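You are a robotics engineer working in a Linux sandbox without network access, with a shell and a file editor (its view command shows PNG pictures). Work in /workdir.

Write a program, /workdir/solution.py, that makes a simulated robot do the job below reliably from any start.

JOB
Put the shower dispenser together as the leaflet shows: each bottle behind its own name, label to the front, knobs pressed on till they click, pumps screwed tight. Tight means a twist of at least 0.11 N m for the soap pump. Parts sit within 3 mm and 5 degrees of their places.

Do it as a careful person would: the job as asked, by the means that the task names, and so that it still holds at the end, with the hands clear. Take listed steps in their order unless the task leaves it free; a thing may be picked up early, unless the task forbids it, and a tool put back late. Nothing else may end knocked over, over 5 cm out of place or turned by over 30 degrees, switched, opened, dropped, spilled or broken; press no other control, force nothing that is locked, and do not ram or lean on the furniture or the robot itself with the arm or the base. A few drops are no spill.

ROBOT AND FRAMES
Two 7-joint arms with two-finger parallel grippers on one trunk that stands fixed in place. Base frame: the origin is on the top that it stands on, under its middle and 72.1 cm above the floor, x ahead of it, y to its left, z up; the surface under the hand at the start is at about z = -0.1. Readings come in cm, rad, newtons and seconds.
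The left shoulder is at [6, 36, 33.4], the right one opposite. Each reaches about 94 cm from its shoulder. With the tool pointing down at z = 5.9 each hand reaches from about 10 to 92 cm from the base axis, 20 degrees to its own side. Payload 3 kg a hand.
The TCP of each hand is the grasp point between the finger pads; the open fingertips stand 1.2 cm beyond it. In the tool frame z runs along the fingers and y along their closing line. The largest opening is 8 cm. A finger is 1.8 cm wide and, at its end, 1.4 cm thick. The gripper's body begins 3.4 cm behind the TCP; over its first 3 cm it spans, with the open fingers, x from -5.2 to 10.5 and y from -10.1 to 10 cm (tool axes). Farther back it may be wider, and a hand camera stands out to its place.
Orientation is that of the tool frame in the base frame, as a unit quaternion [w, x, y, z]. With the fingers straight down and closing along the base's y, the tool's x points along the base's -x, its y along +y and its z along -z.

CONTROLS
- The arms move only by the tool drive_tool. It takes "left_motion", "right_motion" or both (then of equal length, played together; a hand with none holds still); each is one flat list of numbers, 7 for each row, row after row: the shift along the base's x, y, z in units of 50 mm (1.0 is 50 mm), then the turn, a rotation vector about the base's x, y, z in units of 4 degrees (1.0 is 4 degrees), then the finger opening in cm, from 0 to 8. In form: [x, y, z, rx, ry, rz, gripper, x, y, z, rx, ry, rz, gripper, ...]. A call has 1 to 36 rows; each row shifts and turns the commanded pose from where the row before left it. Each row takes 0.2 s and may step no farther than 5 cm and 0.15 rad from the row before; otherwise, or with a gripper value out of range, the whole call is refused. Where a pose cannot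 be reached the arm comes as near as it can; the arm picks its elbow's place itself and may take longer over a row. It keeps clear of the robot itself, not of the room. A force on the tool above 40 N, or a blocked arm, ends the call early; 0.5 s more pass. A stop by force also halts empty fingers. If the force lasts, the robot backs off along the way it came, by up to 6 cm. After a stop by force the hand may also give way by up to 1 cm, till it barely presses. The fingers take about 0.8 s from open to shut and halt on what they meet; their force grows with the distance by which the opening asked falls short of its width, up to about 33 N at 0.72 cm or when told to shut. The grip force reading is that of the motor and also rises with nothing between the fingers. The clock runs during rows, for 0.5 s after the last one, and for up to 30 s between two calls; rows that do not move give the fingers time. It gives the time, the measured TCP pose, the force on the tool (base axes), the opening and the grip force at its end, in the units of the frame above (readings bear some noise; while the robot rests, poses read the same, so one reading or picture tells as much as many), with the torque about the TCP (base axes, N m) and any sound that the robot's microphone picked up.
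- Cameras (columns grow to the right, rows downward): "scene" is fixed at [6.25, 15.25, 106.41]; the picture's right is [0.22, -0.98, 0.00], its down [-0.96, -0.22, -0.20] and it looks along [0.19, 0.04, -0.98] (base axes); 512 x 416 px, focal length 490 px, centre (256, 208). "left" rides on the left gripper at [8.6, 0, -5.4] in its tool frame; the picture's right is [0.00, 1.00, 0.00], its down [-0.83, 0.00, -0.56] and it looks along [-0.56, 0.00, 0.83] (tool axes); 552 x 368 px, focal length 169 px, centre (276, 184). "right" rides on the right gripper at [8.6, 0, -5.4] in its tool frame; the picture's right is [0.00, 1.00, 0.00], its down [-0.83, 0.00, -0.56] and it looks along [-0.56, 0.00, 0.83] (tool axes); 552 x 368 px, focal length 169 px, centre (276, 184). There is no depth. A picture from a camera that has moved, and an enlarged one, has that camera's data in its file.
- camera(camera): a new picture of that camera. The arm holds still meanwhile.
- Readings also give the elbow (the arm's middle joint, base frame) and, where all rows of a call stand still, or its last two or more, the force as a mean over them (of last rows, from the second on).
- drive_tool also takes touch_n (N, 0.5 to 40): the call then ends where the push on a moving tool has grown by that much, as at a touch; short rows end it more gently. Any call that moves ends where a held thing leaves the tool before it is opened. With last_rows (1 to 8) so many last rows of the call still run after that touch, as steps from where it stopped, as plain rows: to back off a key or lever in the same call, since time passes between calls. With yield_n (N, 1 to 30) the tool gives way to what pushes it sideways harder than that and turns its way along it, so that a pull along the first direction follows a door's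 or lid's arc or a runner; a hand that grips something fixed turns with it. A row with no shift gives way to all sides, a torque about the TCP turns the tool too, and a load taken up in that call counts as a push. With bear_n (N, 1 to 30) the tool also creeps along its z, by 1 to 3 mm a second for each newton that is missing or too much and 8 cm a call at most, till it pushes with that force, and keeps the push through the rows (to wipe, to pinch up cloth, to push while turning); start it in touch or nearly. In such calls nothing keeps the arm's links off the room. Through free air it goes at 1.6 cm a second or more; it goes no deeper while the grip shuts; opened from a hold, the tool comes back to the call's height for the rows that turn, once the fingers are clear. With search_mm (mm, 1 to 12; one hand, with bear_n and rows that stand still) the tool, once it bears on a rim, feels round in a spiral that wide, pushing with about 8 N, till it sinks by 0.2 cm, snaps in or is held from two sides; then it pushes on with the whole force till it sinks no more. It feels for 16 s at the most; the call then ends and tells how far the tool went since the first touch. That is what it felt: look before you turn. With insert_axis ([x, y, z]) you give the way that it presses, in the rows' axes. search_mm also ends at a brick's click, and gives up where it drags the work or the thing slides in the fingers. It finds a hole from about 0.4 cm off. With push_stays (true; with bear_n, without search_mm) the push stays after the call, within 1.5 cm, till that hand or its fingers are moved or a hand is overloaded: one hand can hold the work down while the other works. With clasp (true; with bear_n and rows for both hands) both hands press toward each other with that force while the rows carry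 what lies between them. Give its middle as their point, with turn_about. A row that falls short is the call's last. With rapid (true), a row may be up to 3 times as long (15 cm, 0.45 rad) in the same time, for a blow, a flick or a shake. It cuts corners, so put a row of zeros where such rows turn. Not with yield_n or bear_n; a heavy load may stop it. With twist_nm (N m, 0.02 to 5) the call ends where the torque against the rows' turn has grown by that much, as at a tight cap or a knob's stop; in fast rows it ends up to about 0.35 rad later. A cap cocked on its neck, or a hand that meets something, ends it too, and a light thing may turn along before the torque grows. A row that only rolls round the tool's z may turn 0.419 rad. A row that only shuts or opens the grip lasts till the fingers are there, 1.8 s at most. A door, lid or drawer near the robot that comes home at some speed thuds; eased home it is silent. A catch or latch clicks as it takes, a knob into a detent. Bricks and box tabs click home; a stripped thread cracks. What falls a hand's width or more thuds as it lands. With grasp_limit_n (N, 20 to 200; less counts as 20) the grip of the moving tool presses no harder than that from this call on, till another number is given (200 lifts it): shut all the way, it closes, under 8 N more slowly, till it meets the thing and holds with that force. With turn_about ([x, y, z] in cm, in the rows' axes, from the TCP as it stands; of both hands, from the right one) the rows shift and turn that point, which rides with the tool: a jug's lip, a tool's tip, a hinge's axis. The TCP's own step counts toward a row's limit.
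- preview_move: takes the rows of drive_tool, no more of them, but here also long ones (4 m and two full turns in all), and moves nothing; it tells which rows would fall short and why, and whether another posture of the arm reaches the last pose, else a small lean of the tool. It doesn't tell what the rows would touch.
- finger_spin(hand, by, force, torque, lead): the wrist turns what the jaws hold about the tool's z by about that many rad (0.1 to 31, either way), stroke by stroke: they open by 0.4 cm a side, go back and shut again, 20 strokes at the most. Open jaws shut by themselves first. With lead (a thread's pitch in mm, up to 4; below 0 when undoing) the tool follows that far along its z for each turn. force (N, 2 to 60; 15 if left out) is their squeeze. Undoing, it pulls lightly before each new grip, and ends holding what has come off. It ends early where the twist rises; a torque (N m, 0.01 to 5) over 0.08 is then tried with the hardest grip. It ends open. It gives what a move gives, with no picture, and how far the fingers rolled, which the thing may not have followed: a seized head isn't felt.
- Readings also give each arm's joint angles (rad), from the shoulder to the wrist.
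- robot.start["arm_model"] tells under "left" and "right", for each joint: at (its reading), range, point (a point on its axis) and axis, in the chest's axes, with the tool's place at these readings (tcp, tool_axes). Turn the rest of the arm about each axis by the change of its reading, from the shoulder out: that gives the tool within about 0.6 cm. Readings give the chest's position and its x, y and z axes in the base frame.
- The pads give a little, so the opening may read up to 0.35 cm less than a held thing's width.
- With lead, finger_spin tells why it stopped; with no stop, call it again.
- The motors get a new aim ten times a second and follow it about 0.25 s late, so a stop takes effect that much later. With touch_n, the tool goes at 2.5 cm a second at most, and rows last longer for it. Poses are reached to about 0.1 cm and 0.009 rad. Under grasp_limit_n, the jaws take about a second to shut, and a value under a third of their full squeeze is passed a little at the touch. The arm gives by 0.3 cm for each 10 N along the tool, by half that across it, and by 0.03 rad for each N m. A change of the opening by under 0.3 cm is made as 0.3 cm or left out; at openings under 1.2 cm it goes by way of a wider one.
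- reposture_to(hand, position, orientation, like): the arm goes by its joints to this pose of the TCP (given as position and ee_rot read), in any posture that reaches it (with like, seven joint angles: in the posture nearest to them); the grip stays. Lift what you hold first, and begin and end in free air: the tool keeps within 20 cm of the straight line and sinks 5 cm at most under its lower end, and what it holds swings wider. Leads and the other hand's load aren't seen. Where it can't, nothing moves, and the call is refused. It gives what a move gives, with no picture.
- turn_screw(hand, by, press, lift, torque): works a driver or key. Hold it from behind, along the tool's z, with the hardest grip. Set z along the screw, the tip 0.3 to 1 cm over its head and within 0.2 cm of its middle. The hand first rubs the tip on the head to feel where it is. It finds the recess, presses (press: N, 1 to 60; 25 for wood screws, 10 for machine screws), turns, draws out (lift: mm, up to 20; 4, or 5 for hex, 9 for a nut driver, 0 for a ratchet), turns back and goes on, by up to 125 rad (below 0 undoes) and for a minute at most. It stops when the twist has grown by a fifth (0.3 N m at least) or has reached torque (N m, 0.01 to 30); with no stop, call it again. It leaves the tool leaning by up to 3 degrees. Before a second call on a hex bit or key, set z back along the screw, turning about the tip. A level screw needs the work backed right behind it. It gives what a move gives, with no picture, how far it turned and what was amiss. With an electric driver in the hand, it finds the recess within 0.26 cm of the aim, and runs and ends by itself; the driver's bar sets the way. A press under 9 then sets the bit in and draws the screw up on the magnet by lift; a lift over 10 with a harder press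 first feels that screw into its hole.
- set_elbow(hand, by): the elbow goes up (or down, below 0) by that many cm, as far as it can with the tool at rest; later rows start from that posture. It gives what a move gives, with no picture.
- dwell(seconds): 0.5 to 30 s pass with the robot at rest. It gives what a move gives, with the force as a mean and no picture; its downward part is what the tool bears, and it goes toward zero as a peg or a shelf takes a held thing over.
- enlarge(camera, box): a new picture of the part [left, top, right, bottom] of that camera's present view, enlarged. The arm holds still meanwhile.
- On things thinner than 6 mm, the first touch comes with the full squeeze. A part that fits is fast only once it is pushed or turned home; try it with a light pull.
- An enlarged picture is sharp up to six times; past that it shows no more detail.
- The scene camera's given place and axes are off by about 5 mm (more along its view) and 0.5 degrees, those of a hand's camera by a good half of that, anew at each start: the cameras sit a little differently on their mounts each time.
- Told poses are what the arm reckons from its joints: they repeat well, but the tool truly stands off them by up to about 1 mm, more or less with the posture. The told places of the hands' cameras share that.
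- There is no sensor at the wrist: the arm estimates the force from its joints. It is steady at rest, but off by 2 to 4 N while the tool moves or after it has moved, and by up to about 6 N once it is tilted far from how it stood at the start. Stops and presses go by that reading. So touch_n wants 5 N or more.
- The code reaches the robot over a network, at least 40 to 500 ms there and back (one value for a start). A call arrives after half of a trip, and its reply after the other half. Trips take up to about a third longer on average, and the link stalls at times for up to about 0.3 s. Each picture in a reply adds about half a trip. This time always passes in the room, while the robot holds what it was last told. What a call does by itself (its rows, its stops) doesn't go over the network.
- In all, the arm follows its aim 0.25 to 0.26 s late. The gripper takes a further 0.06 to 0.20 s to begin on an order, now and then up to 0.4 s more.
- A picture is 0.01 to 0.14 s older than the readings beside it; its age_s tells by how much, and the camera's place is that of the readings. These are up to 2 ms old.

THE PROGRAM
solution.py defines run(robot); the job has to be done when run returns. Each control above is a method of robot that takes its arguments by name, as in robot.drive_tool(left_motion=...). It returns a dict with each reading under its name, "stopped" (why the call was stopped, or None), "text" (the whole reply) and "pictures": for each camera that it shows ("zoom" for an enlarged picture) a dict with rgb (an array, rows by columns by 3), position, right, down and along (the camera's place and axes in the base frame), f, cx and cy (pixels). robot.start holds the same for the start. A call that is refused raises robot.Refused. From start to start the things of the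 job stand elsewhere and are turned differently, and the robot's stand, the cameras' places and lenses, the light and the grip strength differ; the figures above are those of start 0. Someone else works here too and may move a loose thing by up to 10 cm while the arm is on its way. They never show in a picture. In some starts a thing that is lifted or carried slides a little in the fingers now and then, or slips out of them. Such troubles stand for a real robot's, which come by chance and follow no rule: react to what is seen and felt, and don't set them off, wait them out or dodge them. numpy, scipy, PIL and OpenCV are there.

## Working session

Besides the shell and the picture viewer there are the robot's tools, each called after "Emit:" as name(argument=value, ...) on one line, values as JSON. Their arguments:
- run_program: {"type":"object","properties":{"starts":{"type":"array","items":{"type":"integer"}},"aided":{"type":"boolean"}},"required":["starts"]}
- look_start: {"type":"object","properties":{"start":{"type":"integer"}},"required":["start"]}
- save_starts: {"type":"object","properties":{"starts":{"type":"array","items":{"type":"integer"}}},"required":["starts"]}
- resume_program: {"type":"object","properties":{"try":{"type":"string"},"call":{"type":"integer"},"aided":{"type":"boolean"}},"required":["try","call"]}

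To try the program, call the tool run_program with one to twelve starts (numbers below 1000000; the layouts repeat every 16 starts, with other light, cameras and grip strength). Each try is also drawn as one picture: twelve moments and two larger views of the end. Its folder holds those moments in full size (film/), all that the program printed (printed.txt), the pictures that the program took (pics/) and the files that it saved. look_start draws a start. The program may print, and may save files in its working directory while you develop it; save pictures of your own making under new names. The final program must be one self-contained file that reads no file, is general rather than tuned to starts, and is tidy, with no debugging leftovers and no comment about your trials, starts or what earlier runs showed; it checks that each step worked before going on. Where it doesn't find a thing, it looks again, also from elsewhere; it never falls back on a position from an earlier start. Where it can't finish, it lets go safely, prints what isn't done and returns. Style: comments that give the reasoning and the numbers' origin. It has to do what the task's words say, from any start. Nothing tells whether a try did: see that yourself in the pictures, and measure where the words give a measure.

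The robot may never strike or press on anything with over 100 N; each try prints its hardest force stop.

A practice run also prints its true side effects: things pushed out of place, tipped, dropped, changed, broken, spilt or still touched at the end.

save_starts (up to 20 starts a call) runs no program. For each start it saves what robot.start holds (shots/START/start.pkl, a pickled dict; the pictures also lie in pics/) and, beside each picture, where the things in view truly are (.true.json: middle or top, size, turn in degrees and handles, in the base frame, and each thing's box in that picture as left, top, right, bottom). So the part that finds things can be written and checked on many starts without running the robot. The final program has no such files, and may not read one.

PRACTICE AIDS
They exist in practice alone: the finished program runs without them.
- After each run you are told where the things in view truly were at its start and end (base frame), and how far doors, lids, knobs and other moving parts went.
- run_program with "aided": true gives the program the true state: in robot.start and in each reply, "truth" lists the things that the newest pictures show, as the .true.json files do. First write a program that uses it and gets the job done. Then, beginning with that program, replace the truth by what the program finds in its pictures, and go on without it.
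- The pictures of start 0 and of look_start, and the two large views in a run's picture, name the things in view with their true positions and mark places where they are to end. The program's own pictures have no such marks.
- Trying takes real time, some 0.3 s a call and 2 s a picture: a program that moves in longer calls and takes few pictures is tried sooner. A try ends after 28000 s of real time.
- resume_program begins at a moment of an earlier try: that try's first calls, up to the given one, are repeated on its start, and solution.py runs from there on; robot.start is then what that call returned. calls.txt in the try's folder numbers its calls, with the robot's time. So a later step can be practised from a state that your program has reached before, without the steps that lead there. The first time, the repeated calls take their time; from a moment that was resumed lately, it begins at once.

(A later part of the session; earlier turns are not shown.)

```bash
cd /workdir && ls -la . src dev runs && wc -l src/*.py
```

```text
.:
total 108
drwxr-xr-x  9 agent agent  4096 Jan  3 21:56 .
drwxr-xr-x 22 root  root   4096 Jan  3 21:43 ..
drwxr-xr-x  2 agent agent  4096 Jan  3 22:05 dev
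drwxr-xr-x  2 agent agent  4096 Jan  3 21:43 pics
drwxr-xr-x  8 agent agent  4096 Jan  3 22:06 runs
drwxr-xr-x 54 agent agent  4096 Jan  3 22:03 shots
-rw-r--r--  1 agent agent 66605 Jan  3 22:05 solution.py
drwxr-xr-x  2 agent agent  4096 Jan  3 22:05 src
drwxr-xr-x  3 agent agent  4096 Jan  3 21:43 start0
drwxr-xr-x  2 agent agent  4096 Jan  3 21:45 tmp

dev:
total 64
drwxr-xr-x 2 agent agent 4096 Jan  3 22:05 .
drwxr-xr-x 9 agent agent 4096 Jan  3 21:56 ..
-rw-r--r-- 1 agent agent 2456 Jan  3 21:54 ba.py
-rw-r--r-- 1 agent agent 2859 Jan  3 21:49 base.py
-rw-r--r-- 1 agent agent 1646 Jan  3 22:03 col.py
-rw-r--r-- 1 agent agent 5706 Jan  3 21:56 dims.py
-rw-r--r-- 1 agent agent  604 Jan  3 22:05 hook.py
-rw-r--r-- 1 agent agent 1127 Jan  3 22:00 lib.py
-rw-r--r-- 1 agent agent 3757 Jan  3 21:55 meas.py
-rw-r--r-- 1 agent agent  568 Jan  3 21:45 mont.py
-rw-r--r-- 1 agent agent 1320 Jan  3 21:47 plan.py
-rw-r--r-- 1 agent agent  807 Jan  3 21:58 room.py
-rw-r--r-- 1 agent agent 1151 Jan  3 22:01 t1.py
-rw-r--r-- 1 agent agent  848 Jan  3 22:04 t2.py
-rw-r--r-- 1 agent agent  706 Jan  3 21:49 tab.py

runs:
total 32
drwxr-xr-x 8 agent agent 4096 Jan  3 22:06 .
drwxr-xr-x 9 agent agent 4096 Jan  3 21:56 ..
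drwxr-xr-x 4 agent agent 4096 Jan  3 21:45 002_start0
drwxr-xr-x 4 agent agent 4096 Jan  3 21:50 004_start7
drwxr-xr-x 4 agent agent 4096 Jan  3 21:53 005_start2
drwxr-xr-x 4 agent agent 4096 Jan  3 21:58 006_start2
drwxr-xr-x 4 agent agent 4096 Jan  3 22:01 007_start7
drwxr-xr-x 4 agent agent 4096 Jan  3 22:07 009_start2

src:
total 88
drwxr-xr-x 2 agent agent  4096 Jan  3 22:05 .
drwxr-xr-x 9 agent agent  4096 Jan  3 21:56 ..
-rw-r--r-- 1 agent agent  5384 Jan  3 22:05 10_basics.py
-rw-r--r-- 1 agent agent  3567 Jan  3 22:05 20_parts.py
-rw-r--r-- 1 agent agent  7964 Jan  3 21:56 30_edges.py
-rw-r--r-- 1 agent agent  5444 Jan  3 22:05 40_arm.py
-rw-r--r-- 1 agent agent  5477 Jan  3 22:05 45_room.py
-rw-r--r-- 1 agent agent 10555 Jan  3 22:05 50_find.py
-rw-r--r-- 1 agent agent 14764 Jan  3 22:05 60_body.py
-rw-r--r-- 1 agent agent  9207 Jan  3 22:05 70_eyes.py
-rw-r--r-- 1 agent agent  3196 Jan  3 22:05 80_job.py
  152 src/10_basics.py
   61 src/20_parts.py
  160 src/30_edges.py
   94 src/40_arm.py
  101 src/45_room.py
  194 src/50_find.py
  293 src/60_body.py
  153 src/70_eyes.py
   63 src/80_job.py
 1271 total
```

```bash
cd /workdir && cat src/10_*.py src/20_*.py src/30_*.py
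```

```text
import itertools

import cv2
import numpy as np
from scipy import ndimage
from scipy.sparse.csgraph import dijkstra
from scipy.spatial import ConvexHull
from scipy.spatial.transform import Rotation

# ---------------------------------------------------------------------------
# Poses: 4 x 4 matrices, in cm
# ---------------------------------------------------------------------------

HANDS = ("left", "right")
UP = np.array([0.0, 0.0, 1.0])
rad = np.radians


def turn(vector):
    return cv2.Rodrigues(np.asarray(vector, float))[0]


def turn_vector(matrix):
    return Rotation.from_matrix(matrix).as_rotvec()


def frame(place=(0, 0, 0), axes=np.eye(3)):
    pose = np.eye(4)
    pose[:3, :3], pose[:3, 3] = axes, place
    return pose


def shift(x=0.0, y=0.0, z=0.0):
    return frame((x, y, z))


def spin(x=0.0, y=0.0, z=0.0):
    return frame(axes=turn((x, y, z)))


def nudge(six):
    return frame(six[:3], turn(six[3:]))


def inverse(pose):
    return frame(-pose[:3, :3].T @ pose[:3, 3], pose[:3, :3].T)


def apply(pose, points):
    return np.asarray(points, float) @ pose[:3, :3].T + pose[:3, 3]


def unit(vector):
    return vector / np.maximum(np.linalg.norm(vector, axis=-1, keepdims=True), 1e-9)


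def wrap(angle, period=2 * np.pi):
    return (angle + period / 2) % period - period / 2


def heading(pose):
    return np.arctan2(pose[1, 0], pose[0, 0])


def tilt(pose):
    return np.arccos(np.clip(pose[2, 2], -1, 1))


def apart(one, other):
    return np.linalg.norm(one[:3, 3] - other[:3, 3])


def angle_between(one, other):
    return np.linalg.norm(turn_vector(one[:3, :3] @ other[:3, :3].T))


# ---------------------------------------------------------------------------
# Shapes: unions of convex solids, each given by its corners
# ---------------------------------------------------------------------------

def box(x0, x1, y0, y1, z0, z1):
    return np.array(list(itertools.product((x0, x1), (y0, y1), (z0, z1))), float)


def lathe(profile, x=0.0, y=0.0, sides=28):
    """A round solid, from (radius, height) pairs."""
    angles = np.arange(sides) * 2 * np.pi / sides
    return np.array([(x + r * np.cos(a), y + r * np.sin(a), z) for r, z in profile for a in angles])


def rounded(half_x, half_y, radius, profile):
    """A block with round corners, from (inset, height) pairs."""
    points = []
    for quarter, (sx, sy) in enumerate(((1, 1), (-1, 1), (-1, -1), (1, -1))):
        for a in (quarter + np.linspace(0, 1, 4)) * np.pi / 2:
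            points += [(sx * (half_x - radius) + (radius - inset) * np.cos(a),
                        sy * (half_y - radius) + (radius - inset) * np.sin(a), z) for inset, z in profile]
    return np.array(points)


class Shape:
    """Knows which of its edges show from a given place, and what it hides."""

    def __init__(self, solids, spacing=0.4):
        self.solids = solids
        self.corners = np.vstack(solids)
        self.middle = (self.corners.min(0) + self.corners.max(0)) / 2
        self.radius = np.linalg.norm(self.corners - self.middle, axis=1).max()
        self.planes, ends, shares, faces, weights = [], [], [], [], []
        first = 0
        for solid in solids:
            hull = ConvexHull(solid)
            self.planes.append(np.unique(hull.equations.round(5), axis=0).astype(np.float32))
            for i, (triangle, beside) in enumerate(zip(hull.simplices, hull.neighbors)):
                for k, j in enumerate(beside):
                    normals = hull.equations[[i, j], :3]
                    if j < i or normals[0] @ normals[1] > 0.99999:
                        continue
                    a, b = np.delete(triangle, k)
                    length = np.linalg.norm(solid[a] - solid[b])
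                    count = max(1, round(length / spacing))
                    ends += [(first + a, first + b)] * count
                    shares += list((np.arange(count) + 0.5) / count)
                    faces += [normals] * count
                    weights += [length / count / spacing] * count
            first += len(solid)
        self.ends, self.shares = np.array(ends), np.array(shares)[:, None]
        a, b = self.corners[self.ends.T]
        self.points, self.tangents = a + (b - a) * self.shares, unit(b - a)
        self.faces, self.weights = np.array(faces), np.array(weights)
        self.sharp = np.sum(self.faces[:, 0] * self.faces[:, 1], 1) < 0.5

    def hides(self, eye, points, skin=0.012):
        """Which sight lines from the eye to the points pass through the shape, deeper than skin."""
        hidden = np.zeros(len(points), bool)
        rays = (points - eye).astype(np.float32)
        for planes in self.planes:
            outside = (planes[:, :3] @ eye + planes[:, 3] + skin).astype(np.float32)
            rate = rays @ planes[:, :3].T + np.float32(1e-9)
            crossing = -outside / rate
            enter = np.where(rate < 0, crossing, 0).max(1, initial=0)
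            leave = np.where(rate > 0, crossing, 1).min(1, initial=1)
            hidden |= enter < leave
        return hidden

    def edges_from(self, eye):
        """Indices of the edge points on an outline or on a sharp crease."""
        facing = np.einsum("nkj,nj->nk", self.faces, eye - self.points) > 0
        shown = np.flatnonzero((facing[:, 0] != facing[:, 1]) | (facing.all(1) & self.sharp))
        return shown[~self.hides(eye, self.points[shown])]


# ---------------------------------------------------------------------------
# The parts. Sizes (cm) are measured from calibrated close-up pictures.
# A part's origin is under its middle, x runs along it and -y is its front.
# ---------------------------------------------------------------------------

FLOOR = 0.6                 # the caddy's base plate
ROW_Y = 2.25                # the line of pockets and posts
PITCH = 6.8                 # from pocket to pocket
POST_X = 10.8
SHOULDER = 9.6              # of posts and seated bottles: the bar lies on it
BAR_THICK = 0.8
BAR_REST = 0.9              # height of the wooden rest that the bar comes on
BOTTLE_HIGH = 11.9
DISH_Y = -2.85
RACK_HIGH = 9.4             # the pumps' collars stand on the rack's top
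PUMP_TOP = 4.5              # above the collar's lower rim, which is the pump's origin
TUBE = 8.8                  # below it

CADDY = Shape([
    box(-12, 12, -5.55, 5.55, 0, 0.55),
    box(-9.8, 9.8, -0.77, -0.43, 0.3, 4.1),
    box(-9.8, 9.8, 4.95, 5.25, 0.3, 4.75),
    box(-9.7, 9.7, -5.15, -4.95, 0.3, 1.0),
    *[solid for s in (1, -1) for solid in (
        box(s * 2.7, s * 4.1, -0.5, 5.0, 0.3, 3.45),
        box(s * 9.5, s * 9.79, -0.5, 5.0, 0.3, 3.45),
        box(s * 9.5, s * 9.69, -5.0, -0.6, 0.3, 1.0),
        lathe([(0.6, 0.3), (0.6, SHOULDER)], s * POST_X, ROW_Y, 20),
        lathe([(0.4, 9), (0.4, 11.65), (0.26, 11.95)], s * POST_X, ROW_Y, 20))]], 0.5)
# Openings are drawn as thin lids, which gives their rims as edges.
DISH = Shape([rounded(9.4, 2.0, 0.5, [(0.2, 0), (0, 0.4), (0, 1.4), (0.1, 1.5)]),
              rounded(9.08, 1.68, 0.2, [(0, 1.45), (0, 1.501)])])
BOTTLE = Shape([rounded(2.6, 2.6, 0.5, [(0.49, 0), (0.25, 0.07), (0.07, 0.25), (0, 0.5),
                                        (0, 8.5), (0.07, 8.75), (0.25, 8.93), (0.49, 9)]),
                lathe([(1.2, 8.5), (1.2, 11.8), (1.1, BOTTLE_HIGH)]),
                lathe([(0.89, 11.85), (0.89, BOTTLE_HIGH + 0.001)])], 0.25)
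BAR = Shape([box(-12, 12, -2, 2, 0, BAR_THICK),
             *[lathe([(r, 0.75), (r, BAR_THICK + 0.001)], x)
               for x, r in ((-POST_X, 0.46), (-PITCH, 1.29), (0, 1.29), (PITCH, 1.29), (POST_X, 0.46))]])
KNOB = Shape([lathe([(0.95, 0), (0.95, 1.55), (0.8, 1.83), (0.4, 2.0)])], 0.12)
PUMP = Shape([lathe([(1.6, 0), (1.6, 1.8), (1.42, 2.1)]),
              lathe([(0.44, 1), (0.44, 3.6)]),
              lathe([(1.15, 3.3), (1.15, 4.4), (1.06, PUMP_TOP)]),
              box(-0.39, 0.39, -3.58, -0.5, 3.75, 4.3),
              lathe([(0.25, -TUBE), (0.25, 1)], sides=12)], 0.2)
RACK = Shape([box(-10.5, 10.5, -2.1, 2.1, 8.5, RACK_HIGH),
              box(-10.49, -9.5, -2.09, 2.09, 0, 9), box(9.5, 10.49, -2.09, 2.09, 0, 9)], 0.6)
LEAFLET = Shape([np.array([(x, y, z) for x in (-21, 21)
                           for y, z in ((-9.65, 0.2), (-9.3, 0), (9.3, 25.7), (9.65, 25.5))])], 1.5)
LEAFLET_SHEET = Shape([box(-21, 21, -0.3, 8, 0, 32.7)], 30)

# One finger, from its pad's face (y = 0) outward, in tool axes: dark pad, metal tip, shank.
FINGER = Shape([np.array([(s * x, y, z) for s in (1, -1) for x, y, z in corners]) for corners in (
    ((0.88, 0, -0.54), (1.09, 0.83, -0.71), (0.88, 0, 0.8), (0.7, 0, 1.11), (0.4, 0, 1.21),
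     (1.09, 0.83, 0.74), (0.85, 0.83, 1.0)),
    ((1.08, 0.8, -0.7), (1.08, 1.29, -0.7), (1.08, 0.8, 0.74), (1.08, 1.29, 0.64), (0.85, 1.25, 0.95)),
    ((1.07, 0.69, -0.72), (1.07, 1.43, -0.72), (1.07, 1.85, -2.6), (1.07, 2.6, -2.6),
     (1.07, 1.85, -3.7), (1.07, 2.6, -3.7)))], 0.08)
PALM = Shape([box(-2.2, 2.2, -30, 30, -9, -3.55)], 9)


# ---------------------------------------------------------------------------
# Pictures, and fitting shapes to their edges
# ---------------------------------------------------------------------------

# The hand camera's given place in the tool frame (columns: right, down, along).
MOUNT = frame((8.62, 0.02, -5.355), Rotation.from_matrix(
    [[-0.0016, -0.8268, -0.5625], [1.0, -0.0016, -0.0005], [-0.0005, -0.5625, 0.8268]]).as_matrix())


class View:
    """A picture with its camera. mount_error is that camera's live calibration (6 numbers)."""

    def __init__(self, picture, camera, mount_error, opening=None):
        self.rgb = np.ascontiguousarray(picture["rgb"][..., :3], np.uint8)
        self.f = picture["f"]
        self.centre = np.array([picture["cx"], picture["cy"]]) - 0.5      # as array indices
        self.size = np.array(self.rgb.shape[1::-1])
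        axes = np.array([picture["right"], picture["down"], picture["along"]], float).T
        self.told = frame(picture["position"], Rotation.from_matrix(axes).as_matrix())
        self.camera, self.mount_error, self.opening = camera, mount_error, opening
        self.tool = self.told @ inverse(MOUNT)
        self._smooth = {}

    @property
    def pose(self):
        return self.told @ nudge(self.mount_error)

    def pixels(self, in_camera):
        return in_camera[..., :2] / np.maximum(in_camera[..., 2:], 0.1) * self.f + self.centre

    def project(self, points):
        return self.pixels(apply(inverse(self.pose), points))

    def contains(self, pixels, margin=2):
        return np.all((pixels >= margin) & (pixels <= self.size - 1 - margin), -1)

    def rays(self, pixels):
        flat = (np.asarray(pixels, float) - self.centre) / self.f
        return np.concatenate([flat, np.ones_like(flat[..., :1])], -1) @ self.pose[:3, :3].T

    def on_level(self, pixels, z):
        """Where the sight lines of these pixels meet a level plane."""
        rays, eye = self.rays(pixels), self.pose[:3, 3]
        return eye + rays * (z - eye[2]) / np.minimum(rays[..., 2:], -1e-3)

    def smooth(self, blur):
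        """Log colours, so that an edge is as strong in shade as in light."""
        if blur not in self._smooth:
            self._smooth[blur] = cv2.GaussianBlur(np.log(self.rgb + np.float32(40)), (0, 0), blur)
        return self._smooth[blur]

    def fingers(self):
        half = shift(y=self.opening / 2)
        return [(FINGER, self.tool @ half), (FINGER, self.tool @ spin(z=np.pi) @ half)]

    def shows(self, points, screens=(), own_hand=True):
        """Which points are in the picture and behind none of the (shape, pose) screens."""
        shown = self.contains(self.project(points)) & (apply(inverse(self.pose), points)[:, 2] > 1)
        if self.opening is not None:
            screens = [*screens, (PALM, self.tool), *(self.fingers() if own_hand else [])]
        for shape, pose in screens:
            back = inverse(pose)
            shown[shown] = ~shape.hides(apply(back, self.pose[:3, 3]), apply(back, points[shown]), -0.06)
        return shown


def sample(image, pixels):
    grid = np.asarray(pixels, np.float32)
    flat = grid.reshape(-1, grid.shape[-2], 2)
    values = cv2.remap(image, flat, None, cv2.INTER_LINEAR, borderMode=cv2.BORDER_REPLICATE)
    return values.reshape(grid.shape[:-1] + image.shape[2:])


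class Sighting:
    """One shape in one picture. locate(x) gives its pose in the camera for the unknowns x."""

    STEPS = 9           # samples to each side of an expected edge
    FAINT = 0.035       # log colour change per sample at which an edge counts half

    def __init__(self, view, shape, locate, screens=(), weight=1.0):
        self.view, self.shape, self.locate, self.screens, self.weight = view, shape, locate, screens, weight

    def search(self, x, reach):
        """Collect the strongest colour edges within reach (cm) across each expected edge."""
        view, shape, pose = self.view, self.shape, self.locate(x)
        shown = shape.edges_from(inverse(pose)[:3, 3])
        shown = shown[view.shows(apply(view.pose @ pose, shape.points[shown]), self.screens, shape is not FINGER)]
        self.shown, self.points = shown, shape.points[shown]
        if not len(shown):
            return
        seen = apply(pose, self.points)
        self.start = view.pixels(seen)
        run = view.pixels(apply(pose, self.points + 0.01 * shape.tangents[shown])) - self.start
        self.px_per_cm = view.f / np.median(seen[:, 2])
        # An edge seen end on tells little.
        self.worth = shape.weights[shown] * np.minimum(1, np.linalg.norm(run, axis=1) / (0.01 * self.px_per_cm))
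        along = unit(run)
        self.across = along[:, ::-1] * (1, -1)
        self.step = float(np.clip(np.round(reach * self.px_per_cm / self.STEPS), 1, 12))
        offsets = np.arange(-self.STEPS - 2, self.STEPS + 3) * self.step
        line = self.start[:, None] + offsets[:, None] * self.across[:, None]
        image = view.smooth(0.3 + 0.5 * self.step)
        colours = np.mean([sample(image, line + k * self.step * along[:, None]) for k in (-2, -0.7, 0.7, 2)], 0)
        change = np.linalg.norm(colours[:, 2:] - colours[:, :-2], axis=2) / 2
        change *= view.contains(line[:, 1:-1], 1)
        before, here, after = change[:, :-2], change[:, 1:-1], change[:, 2:]
        peaks = np.where((here > before) & (here >= after), here, 0)
        places = offsets[2:-2] + self.step * (before - after) / np.minimum(2 * (before + after - 2 * here), -1e-9)
        best = np.argsort(-peaks, 1)[:, :4]
        peaks = np.take_along_axis(peaks, best, 1)
        self.found = np.where(peaks > 0, np.take_along_axis(places, best, 1), 0)
        # Faint edges count less, and so do those beside a much stronger one.
        self.strength = peaks ** 2 / (peaks ** 2 + self.FAINT ** 2) * peaks / (peaks[:, :1] + 1e-9)

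    def moved(self, x):
        return np.sum((self.view.pixels(apply(self.locate(x), self.points)) - self.start) * self.across, 1)

    def pull(self, now, width):
        """For each point: how far off its likely edge is (px), and how sure that match is."""
        gaps = self.found - now[:, None]
        match = self.strength * np.exp(-0.5 * (gaps / width) ** 2)
        total = match.sum(1)
        return (match * gaps).sum(1) / (total + 1e-9), total / (total + 0.15)

    def support(self, x):
        """The share of the expected edges that the picture really has."""
        self.search(x, 0)
        if len(self.points) < 8:
            return 0.0
        sure = self.pull(self.moved(x), max(1.0, 0.025 * self.px_per_cm))[1]
        return float(np.average(sure, weights=self.worth))


def fit(sightings, spread, reaches=(0.8, 0.3, 0.0), x=None):
    """Unknowns (prior: 0 +- spread) that lay the shapes on the edges, searched coarse to fine."""
    spread = np.asarray(spread, float)
    x = np.zeros(len(spread)) if x is None else x.copy()
    free = np.flatnonzero(spread > 0)
    for reach in reaches:
        linear = []
        for s in sightings:
            s.search(x, reach)
            if len(s.points):
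                slopes = [s.moved(x + 1e-4 * (np.arange(len(x)) == k)) / 1e-4 for k in free]
                linear.append((s, np.array(slopes).T))
        change = np.zeros(len(free))
        for width in (5, 4, 3, 2.5, 2, 1.5, 1.5) if reach else (3, 2, 1.5, 1.2, 1.2):
            normal = np.diag(spread[free] ** -2.0)
            slope = -normal @ (x[free] + change)
            for s, jacobian in linear:
                gap, sure = s.pull(jacobian @ change, width * s.step)
                # Neighbouring points err together, so each is trusted to two samples only.
                weight = s.weight * s.worth * sure / (2.0 * s.step) ** 2
                normal = normal + jacobian.T @ (jacobian * weight[:, None])
                slope = slope + jacobian.T @ (weight * gap)
            change += np.linalg.solve(normal, slope)
        x[free] += change
    return x
```

```bash
cd /workdir && cat src/40_*.py src/45_*.py src/50_*.py
```

```text
# ---------------------------------------------------------------------------
# Arm kinematics
# ---------------------------------------------------------------------------

class Arm:
    """The joint chain given in the start's arm model. All methods take many postures at once."""

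    def __init__(self, start, hand):
        model = start["arm_model"][hand]
        chest = frame(start["chest position"], np.array(start["chest axes"], float).T)
        self.at = np.array(model["at"])
        self.low, self.high = np.array(model["range"]).T
        self.points = apply(chest, model["point"])
        self.axes = unit(np.array(model["axis"]) @ chest[:3, :3].T)
        self.tool = chest @ frame(model["tcp"], Rotation.from_matrix(np.array(model["tool_axes"]).T).as_matrix())
        self.shoulder = self.points[0]
        self.roll_sign = np.sign(self.axes[6] @ self.tool[:3, 2])
        self.cross = np.array([np.cross(np.eye(3), axis) for axis in self.axes])
        self.ball_links = ARM_BALLS[:, 0].astype(int)
        upright = self.chain(np.zeros(7))[0]
        self.ball_centres = np.array([apply(inverse(upright[link]), self.shoulder + ball[1:4])
                                      for link, ball in zip(self.ball_links, ARM_BALLS)])

    def chain(self, joints):
        """How each link has moved from the model's posture: (postures, 7, 4, 4)."""
        angles = (np.atleast_2d(joints) - self.at)[..., None, None]
        turns = np.eye(3) + np.sin(angles) * self.cross + (1 - np.cos(angles)) * (self.cross @ self.cross)
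        links = np.zeros(turns.shape[:2] + (4, 4))
        links[..., :3, :3], links[..., 3, 3] = turns, 1
        links[..., :3, 3] = self.points - (turns @ self.points[..., None])[..., 0]
        for k in range(1, 7):
            links[:, k] = links[:, k - 1] @ links[:, k]
        return links

    def tool_pose(self, joints):
        return self.chain(joints)[:, 6] @ self.tool

    def balls(self, joints):
        links = self.chain(joints)[:, self.ball_links]
        return (links[..., :3, :3] @ self.ball_centres[..., None])[..., 0] + links[..., :3, 3], ARM_BALLS[:, 4]

    def joint_lines(self, links):
        turns = links[..., :3, :3]
        return (turns @ self.points[..., None])[..., 0] + links[..., :3, 3], (turns @ self.axes[..., None])[..., 0]

    def solve(self, goals, seeds, rounds=40, spare=0.04):
        """Damped least squares from each seed: the postures, and which of them reach their goal."""
        joints = np.array(seeds, float)
        goals = np.broadcast_to(goals, (len(joints), 4, 4))
        todo = np.arange(len(joints))
        for _ in range(rounds):
            links = self.chain(joints[todo])
            tool = links[:, 6] @ self.tool
            # A radian counts as much as 20 cm.
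            error = np.hstack([(goals[todo, :3, 3] - tool[:, :3, 3]) / 20,
                               turn_vector(goals[todo, :3, :3] @ tool[:, :3, :3].transpose(0, 2, 1))])
            size = np.linalg.norm(error, axis=1)
            points, axes = self.joint_lines(links)
            slopes = np.concatenate([np.cross(axes, tool[:, None, :3, 3] - points) / 20, axes], 2)
            free = np.ones((len(todo), 7, 1))
            for _ in range(2):      # the second pass leaves out the joints that ran into a limit
                used = slopes * free
                damping = (0.0005 + 0.03 * np.minimum(size, 1))[:, None, None] * np.eye(6)
                step = (used @ np.linalg.solve(used.transpose(0, 2, 1) @ used + damping, error[..., None]))[..., 0]
                aim = joints[todo] + step / np.maximum(1, np.abs(step).max(1, keepdims=True) / 0.5)
                free[((aim < self.low + spare) & (joints[todo] < self.low + spare + 0.01))
                     | ((aim > self.high - spare) & (joints[todo] > self.high - spare - 0.01))] = 0
            going = size > 5e-4
            todo = todo[going]
            joints[todo] = np.clip(aim[going], self.low + spare, self.high - spare)
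            if not len(todo):
                break
        return joints, ~np.isin(np.arange(len(joints)), todo)

    def seeds(self, goal, extra, random):
        """First guesses: elbow up and swung by various amounts, and for hard places some random ones."""
        out = goal[:3, 3] - 20 * goal[:3, 2] - self.shoulder
        bearing = np.arctan2(out[1], out[0]) * self.axes[0, 2]
        lean, bend = (np.interp(np.hypot(*out[:2]), (25, 80), ends) for ends in ((-0.7, 0.9), (2.9, 1.1)))
        seeds = [(bearing + swing, lean, -swing, bend, 0, 1.1, 0) for swing in (0, 0.6, -0.6, 1.3, -1.3)]
        seeds = np.vstack([seeds, random.uniform((bearing - 2, -1.5, -2.5, bend, -2.7, -0.3, 0),
                                                 (bearing + 2, 1.5, 2.5, bend, 2.7, 2, 0), (extra, 7))])
        across = goal[:3, 0] @ self.tool_pose(seeds)[:, :3, :2]
        middle = (self.low[6] + self.high[6]) / 2
        seeds[:, 6] = middle + wrap(self.roll_sign * np.arctan2(across[:, 1], across[:, 0]) - middle)
        return np.clip(seeds, self.low + 0.1, self.high - 0.1)

    def awkwardness(self, joints):
        """A cost that grows near the joints' limits, near full stretch and with a twisted arm."""
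        spare = np.minimum(joints - self.low, self.high - joints)
        return (25 * np.sum(np.maximum(0.3 - spare, 0) ** 2, -1) + 8 * np.maximum(1.2 - joints[..., 3], 0) ** 2
                + 0.25 * joints[..., 2] ** 2 + 0.5 * joints[..., 4] ** 2)


# ---------------------------------------------------------------------------
# What is in the way
# ---------------------------------------------------------------------------

# Balls (link, x, y, z, radius) that cover an arm of this make, from its shoulder, all joints at zero.
ARM_BALLS = np.array([
    (0, 0, -7.5, 0, 6), (0, 0, -2, 0, 6.5), (1, 0, 2, 0, 6.5), (1, 0, 7.5, 0, 6), (1, 0, 3, 7, 6.5),
    (1, 0, 0, 13, 6.2), (1, 0, 0, 18, 6), (2, 0, 0, 22, 6), (2, 3, 2, 27, 6), (2, 8.2, 6, 31.6, 5.6),
    (2, 8.2, 2, 31.6, 5.8), (3, 8.2, -2, 31.6, 5.8), (3, 8.2, -6, 31.6, 5.6), (3, 2, -1, 37, 6),
    (3, 0, 0, 42, 6), (4, 0, 0, 48, 6), (4, 0, 4.5, 52, 5), (4, 0, 8, 57, 3.6), (4, 0, 9, 62, 3.6),
    (4, 0, 8, 70, 5.4), (4, 0, 3, 70, 5.4), (5, 0, -1, 70, 5.4), (5, -8.8, 0, 65.5, 5.2),
    (5, -8.8, 0, 71, 5.2), (6, -8.8, 0, 77.5, 5)])
# The same for the hand (x, y, z, radius in the tool frame): the body's underside, its bulk, the camera.
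HAND_BALLS = np.array(
    [(x, y, -4.7, 1.3) for x in (-1.1, 1.1) for y in np.linspace(-8.9, 8.9, 11)]
    + [(0, y, -7.6, 3.3) for y in np.linspace(-7.2, 7.2, 5)]
    + [(-3.8, y, z, 1.8) for y in (-2, 0, 2) for z in (-5.6, -7.8)] + [(4.5, 0, -7.8, 1.6), (7, 0, -7.4, 1.6)]
    + [(9.2, y, z, 1.6) for y in (-0.7, 0.7) for z in (-5.4, -6.8)])
HAND_HULL = np.array([(0, y, -7, 4.5) for y in (-6.5, 0, 6.5)] + [(8, 0, -6.5, 3.5), (0, 3, -1.5, 3.5), (0, -3, -1.5, 3.5)])
FINGER_BALLS = np.array([(x, y, z, 0.45) for x in (-0.62, 0.62) for y in (0.45, 0.95) for z in (0.75, 0)]
                        + [(x, y, z, 0.7) for x in (-0.45, 0.45) for y, z in ((1.3, -1), (1.9, -1.9), (2.1, -2.9))])
# The robot's own fixed parts: the arms' feet and first links, and the scene camera's foot and boom.
FOOT = Shape([rounded(11.4, 9.5, 7, [(0, 0), (0, 5)]) - (4.1, 0, 0),
              rounded(10, 7.2, 7, [(0, 0), (0, 14)]) - (3.3, 0, 0), lathe([(6.2, 0), (6.2, 33)])], 9)
PLATE = Shape([box(-17, 9.5, -10.5, 10.5, -0.5, 0)], 30)
STAND = Shape([lathe([(6, 0), (6, 6)]), box(-12, 5, -3.5, 3.5, 0, 12.5)], 9)
BOOM = Shape([lathe([(2.6, 0), (2.6, 100)])], 50)
BOOM_POSE = shift(-0.8, 0, 8) @ spin(y=rad(-12))


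class Blocks:
    """Shapes as round-cornered blocks, for measuring distances."""

    def __init__(self, placed):
        rows = []
        for shape, pose in placed:
            for solid in shape.solids:
                middle, half = (solid.max(0) + solid.min(0)) / 2, np.ptp(solid, axis=0) / 2
                radius = (half[:2].sum() - np.abs(solid - middle)[:, :2].sum(1).max()) / (2 - np.sqrt(2))
                rows.append((inverse(pose @ frame(middle)), half, min(radius, *half[:2]), apply(pose, solid)))
        self.rows = [(back, half, radius, spots.min(0), spots.max(0)) for back, half, radius, spots in rows]

    def gap(self, centres, radii, far=6.0):
        """For each posture (first axis) the least gap between its balls and the blocks, up to far."""
        gaps = np.full(centres.shape[:2], far)
        reach = np.broadcast_to(radii, gaps.shape)
        x, y, z = np.ascontiguousarray(centres.transpose(2, 0, 1))
        wide = reach + far
        for back, half, radius, low, high in self.rows:
            near = (z - wide < high[2]) & (y - wide < high[1]) & (y + wide > low[1]) \
                & (x - wide < high[0]) & (x + wide > low[0])
            if near.any():
                out = np.abs(apply(back, centres[near])) - half + (radius, radius, 0)
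                side = np.hypot(*np.maximum(out[:, :2], 0).T) + np.minimum(out[:, :2].max(1), 0) - radius
                distance = np.hypot(np.maximum(side, 0), np.maximum(out[:, 2], 0)) \
                    + np.minimum(np.maximum(side, out[:, 2]), 0)
                gaps[near] = np.minimum(gaps[near], distance - reach[near])
        return gaps.min(1)


def carried(poses, balls):
    """Centres and radii of balls that ride on each of the poses."""
    return balls[:, :3] @ poses[:, :3, :3].transpose(0, 2, 1) + poses[:, None, :3, 3], balls[:, 3]


def finger_balls(opening):
    one = FINGER_BALLS + (0, opening / 2, 0, 0)
    return np.vstack([one, one * (1, -1, 1, 1)])


def ball_gap(one, other):
    distances = np.linalg.norm(one[0][:, :, None] - other[0][:, None], axis=3)
    return (distances - one[1][:, None] - other[1]).min((1, 2))


class Room:
    """The table, the walls at three of its edges, and the things on it."""

    def __init__(self, things):
        self.things = things
        self.level = 0.0            # the top's height
        self.unseen = 28.0          # until it has been surveyed, the table counts as full up to here
        self.table, self.width = None, None

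    def wall_gap(self, centres, radii):
        local = apply(inverse(self.table), centres)
        return (np.minimum(-local[..., 0], self.width / 2 - np.abs(local[..., 1])) - radii).min(-1)

    def is_over_table(self, point, inset=0.0):
        x, y, _ = apply(inverse(self.table), point)
        return inset < -x < TABLE_DEEP - inset and abs(y) < self.width / 2 - inset

    def placed(self, but=()):
        return [(thing.shape, thing.pose) for thing in self.things if thing.pose is not None and thing not in but]

    def blocks(self, but=()):
        # The leaflet leans back by 36 degrees; an upright block round it would claim the air above it.
        return Blocks([(LEAFLET_SHEET, pose @ shift(y=-9.6) @ spin(x=rad(-36))) if shape is LEAFLET else (shape, pose)
                       for shape, pose in self.placed(but)])


# ---------------------------------------------------------------------------
# Finding things by colour and outline
# ---------------------------------------------------------------------------

# Hues as (log red/green, log green/blue). Taken against the wooden top they hardly change with
# the light or the camera.
WOOD_HUE = np.array([0.34, 0.44])
HUES = {"wood": (0, 0), "grey": (-0.27, -0.33), "teal": (-0.85, -0.33), "pink": (0.22, -0.45), "orange": (0.3, 0.12)}
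BOTTLE_COLOURS = ("teal", "pink", "orange")
TABLE_WIDE, TABLE_DEEP = 152, 83


class Colours:
    """How much each pixel of a picture looks like wood, a bottle, a pale part or a dark one (0 to 1)."""

    def __init__(self, rgb):
        logs = np.log(cv2.GaussianBlur(rgb.astype(np.float32), (0, 0), 0.8) + 4)
        light, hue = logs.mean(2), logs[..., :2] - logs[..., 1:]
        wood_hue, wood_light = WOOD_HUE, np.median(light)
        for within in (0.17, 0.08):
            wood = np.linalg.norm(hue[::3, ::3] - wood_hue, axis=2) < within
            if wood.mean() > 0.03:
                wood_hue, wood_light = np.median(hue[::3, ::3][wood], 0), np.median(light[::3, ::3][wood])
        away = np.array([np.sum((hue - np.float32(wood_hue + h)) ** 2, 2) for h in HUES.values()])
        odds = np.exp((away.min(0) - away) / 0.02)
        self.maps = dict(zip(HUES, odds / odds.sum(0)))
        light = light - wood_light
        self.maps["pale"] = self.maps["grey"] * np.clip((light + 0.4) / 0.3, 0, 1)
        # Near black the hue is mostly noise and reflection.
        self.maps["dark"] = np.maximum(self.maps["grey"] * np.clip((0.2 - light) / 0.3, 0, 1),
                                       np.clip((-0.8 - light) / 0.3, 0, 1))
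        self.maps["print"] = 1 - self.maps["wood"]

    def __getitem__(self, name):
        return self.maps[name]


class Thing:
    """Something on the table. pose is None as long as it isn't known where it is."""

    def __init__(self, name, shape, colour, rests, period=2 * np.pi):
        self.name, self.shape, self.colour = name, shape, colour
        self.rests = rests          # the ways it can lie on the table, the usual one first
        self.period = period        # the turn about its z after which its outline is the same
        self.pose = None
        self.bearers = []           # things that it stands in or on, which don't hide it
        self.fitted = False         # it is in its place in the dispenser

    @property
    def middle(self):
        return apply(self.pose, self.shape.middle)

    def corners(self):
        return apply(self.pose, self.shape.corners)


def outline(shape, to_pixels, size):
    """The shape's filled outline, as far as it has the part's colour."""
    mask = np.zeros(size, np.uint8)
    for index, solid in enumerate(shape.solids[:4] if shape is PUMP else shape.solids):
        corners = np.clip(to_pixels(solid) * 8, -1e5, 1e5).round().astype(np.int32)
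        is_hole = shape is BAR and index > 0
        cv2.fillConvexPoly(mask, cv2.convexHull(corners), int(not is_hole), shift=3)
    return mask


def rim_around(mask, width):
    width = max(2, int(round(width)))
    grown = cv2.dilate(mask, cv2.getStructuringElement(cv2.MORPH_ELLIPSE, (2 * width + 1,) * 2))
    return grown - mask


def covered(view, placed):
    """The pixels that these (shape, pose) pairs take up, with a little to spare."""
    mask = np.zeros(view.rgb.shape[:2], np.uint8)
    for shape, pose in placed:
        to_camera = inverse(view.pose) @ pose
        for solid in shape.solids:
            points = apply(to_camera, solid)
            front, behind = points[points[:, 2] >= 1], points[points[:, 2] < 1]
            if len(front):
                cuts = behind[:, None] + (front - behind[:, None]) \
                    * ((1 - behind[:, None, 2:]) / (front[:, 2:] - behind[:, None, 2:]))
                pixels = view.pixels(np.vstack([front, cuts.reshape(-1, 3)]))
                cv2.fillConvexPoly(mask, cv2.convexHull(np.clip(pixels, -3e4, 3e4).round().astype(np.int32)), 1)
    return cv2.dilate(mask, np.ones((5, 5), np.uint8)) > 0


def robot_pixels(view, fixed, balls):
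    """The pixels that show the robot itself."""
    own = [(PALM, view.tool), *view.fingers()] if view.opening is not None else []
    mask = covered(view, fixed + own).astype(np.uint8)
    for centre, radius in zip(apply(inverse(view.pose), balls[0]), balls[1]):
        if centre[2] > radius + 2:
            # Off the picture's middle a ball's image is drawn out.
            size = (radius + 0.7) * view.f * np.linalg.norm(centre) / centre[2] ** 2
            cv2.circle(mask, tuple(int(v) for v in view.pixels(centre)), int(size), 1, -1)
    return mask > 0


def likeness(view, thing, pose, hidden):
    """The thing's colour inside its outline less that around it, and the share of it that is in sight."""
    middle = apply(inverse(view.pose) @ pose, thing.shape.middle)
    corners = view.project(apply(pose, thing.shape.corners))
    if middle[2] < 2:
        return 0.0, 0.0
    width = 0.5 * view.f / middle[2]
    low = np.maximum(corners.min(0) - width - 3, -view.size)
    high = np.minimum(corners.max(0) + width + 3, 2 * view.size)
    if np.any(high - low < 3):
        return 0.0, 0.0
    step = max(1.0, width / 4)
    grid = np.dstack(np.meshgrid(np.arange(low[0], high[0], step), np.arange(low[1], high[1], step)))
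    inside = outline(thing.shape, lambda solid: (view.project(apply(pose, solid)) - low) / step, grid.shape[:2])
    seen = view.contains(grid, 0) & (sample(hidden.astype(np.uint8), grid) == 0)
    colour = sample(view.colours[thing.colour], grid)
    within, around = colour[(inside > 0) & seen], colour[(rim_around(inside, width / step) > 0) & seen]
    if len(within) < 6:
        return 0.0, 0.0
    return float(within.mean() - around.sum() / (len(around) + 1)), len(within) / inside.sum()


def search_view(view, thing, rest, level, hidden, headings=None):
    """(score, pose) wherever the thing's outline, lying this way on the table, matches its colour."""
    shape = thing.shape
    body = apply(rest, np.vstack(shape.solids[:4]) if shape is PUMP else shape.corners)
    z = level + (0 if shape in (CADDY, LEAFLET) else (body[:, 2].min() + body[:, 2].max()) / 2)
    size = np.linalg.norm(body[:, :2], axis=1).max()
    cell = float(np.clip(size / 22, 0.2, 1.0))
    if headings is None:
        period = thing.period if tilt(rest) < 0.1 else 2 * np.pi
        headings = np.linspace(0, period, int(np.ceil(period * (4 + size / 3))) or 1, endpoint=False)
    colour = np.where(hidden, np.float32(0.4), view.colours[thing.colour])
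    marked = cv2.morphologyEx((colour > 0.6).astype(np.uint8), cv2.MORPH_OPEN, np.ones((3, 3), np.uint8))
    spots = view.on_level(np.argwhere(marked)[::2, ::-1], z)
    eye = view.pose[:3, 3]
    spots = spots[np.linalg.norm(spots - eye, axis=1) < 2.6 * (eye[2] - z)]
    # The outline changes with the direction of sight, so it is drawn anew for each tile of the table.
    tile = max(8, size)
    tiles, counts = np.unique(np.round(spots[:, :2] / tile), axis=0, return_counts=True)
    found = []
    for x, y in tiles[counts >= 3] * tile:
        def flatten(points):
            return ((eye + (points - eye) * (z - eye[2]) / np.minimum(points[:, 2:] - eye[2], -3))[:, :2]
                    - (x, y)) / cell

        poses = [shift(x, y, level) @ spin(z=angle) @ rest for angle in headings]
        half = int(min(max(np.abs(flatten(apply(pose @ inverse(rest), body))).max() for pose in poses) + 5, 70))
        reach = int(tile / 2 / cell) + 2
        steps = np.arange(-half - reach, half + reach + 1) * cell
        pixels = view.project(np.stack(np.broadcast_arrays(x + steps, y + steps[:, None], z), 2))
        patch = np.where(view.contains(pixels, 0), sample(colour, pixels), np.float32(0.4))
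        scores = []
        for pose in poses:
            inside = outline(shape, lambda solid: flatten(apply(pose, solid)) + half, (2 * half + 1,) * 2)
            around = rim_around(inside, 0.7 / cell)
            pattern = np.float32(inside / max(inside.sum(), 1) - around / max(around.sum(), 1))
            scores.append(cv2.matchTemplate(patch, pattern, cv2.TM_CCORR))
        best, which = np.max(scores, 0), np.argmax(scores, 0)
        for row, column in np.argwhere((best == ndimage.maximum_filter(best, 11)) & (best > 0.3)):
            if 0 < row < 2 * reach and 0 < column < 2 * reach:
                found.append((best[row, column],
                              shift((column - reach) * cell, (row - reach) * cell) @ poses[which[row, column]]))
    return sorted(found, key=lambda entry: -entry[0])


def find_table(views):
    """The table's pose (origin in the middle of its far edge, x into the wall there) and its width."""
    span = np.arange(-150, 150.0)
    evidence = np.zeros((2, len(span), len(span)), np.float32)
    for view in views:
        pixels = view.project(np.stack(np.broadcast_arrays(span[:, None], span, 0), 2))
        seen = view.contains(pixels) & (sample(view.robot.astype(np.uint8), pixels) == 0)
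        evidence = np.maximum(evidence, [seen * sample(view.colours["wood"], pixels), seen])
    wood = ndimage.binary_opening(evidence[0] > 0.6, iterations=2).astype(np.float32)
    vote = np.float32(wood - 0.7 * evidence[1] * (1 - wood))
    trials = []
    for degrees in np.arange(-80, 80.1, 0.5):
        matrix = cv2.getRotationMatrix2D((150, 150), -degrees, 1)
        totals = [cv2.integral(cv2.warpAffine(layer, matrix, wood.shape)) for layer in (wood, vote)]
        # Sums over everything short of a far edge (rows) and between two side edges (columns).
        woods, votes = (total[:, TABLE_WIDE:] - total[:, :-TABLE_WIDE] for total in totals)
        # The floor is wooden too, so wood may go on at the near edge, but not into the walls.
        score = votes[TABLE_DEEP:] - votes[:-TABLE_DEEP] + 1.5 * (woods[TABLE_DEEP:] - wood.sum())
        trials.append((score.max(), degrees, *np.unravel_index(score.argmax(), score.shape)))
    _, degrees, near, right = max(trials)
    turned = cv2.warpAffine(vote, cv2.getRotationMatrix2D((150, 150), -degrees, 1), wood.shape)
    strips = turned[near:near + TABLE_DEEP, right:right + TABLE_WIDE].sum(0)
    # Each side edge is drawn in over the last strips that aren't clearly wood.
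    right, left = right + np.sum(strips[:4] <= 0), right + TABLE_WIDE - np.sum(strips[-4:] <= 0)
    middle = np.array([near + TABLE_DEEP, (left + right) / 2]) + span[0] - 0.5
    return spin(z=rad(degrees)) @ shift(*middle), left - right
```

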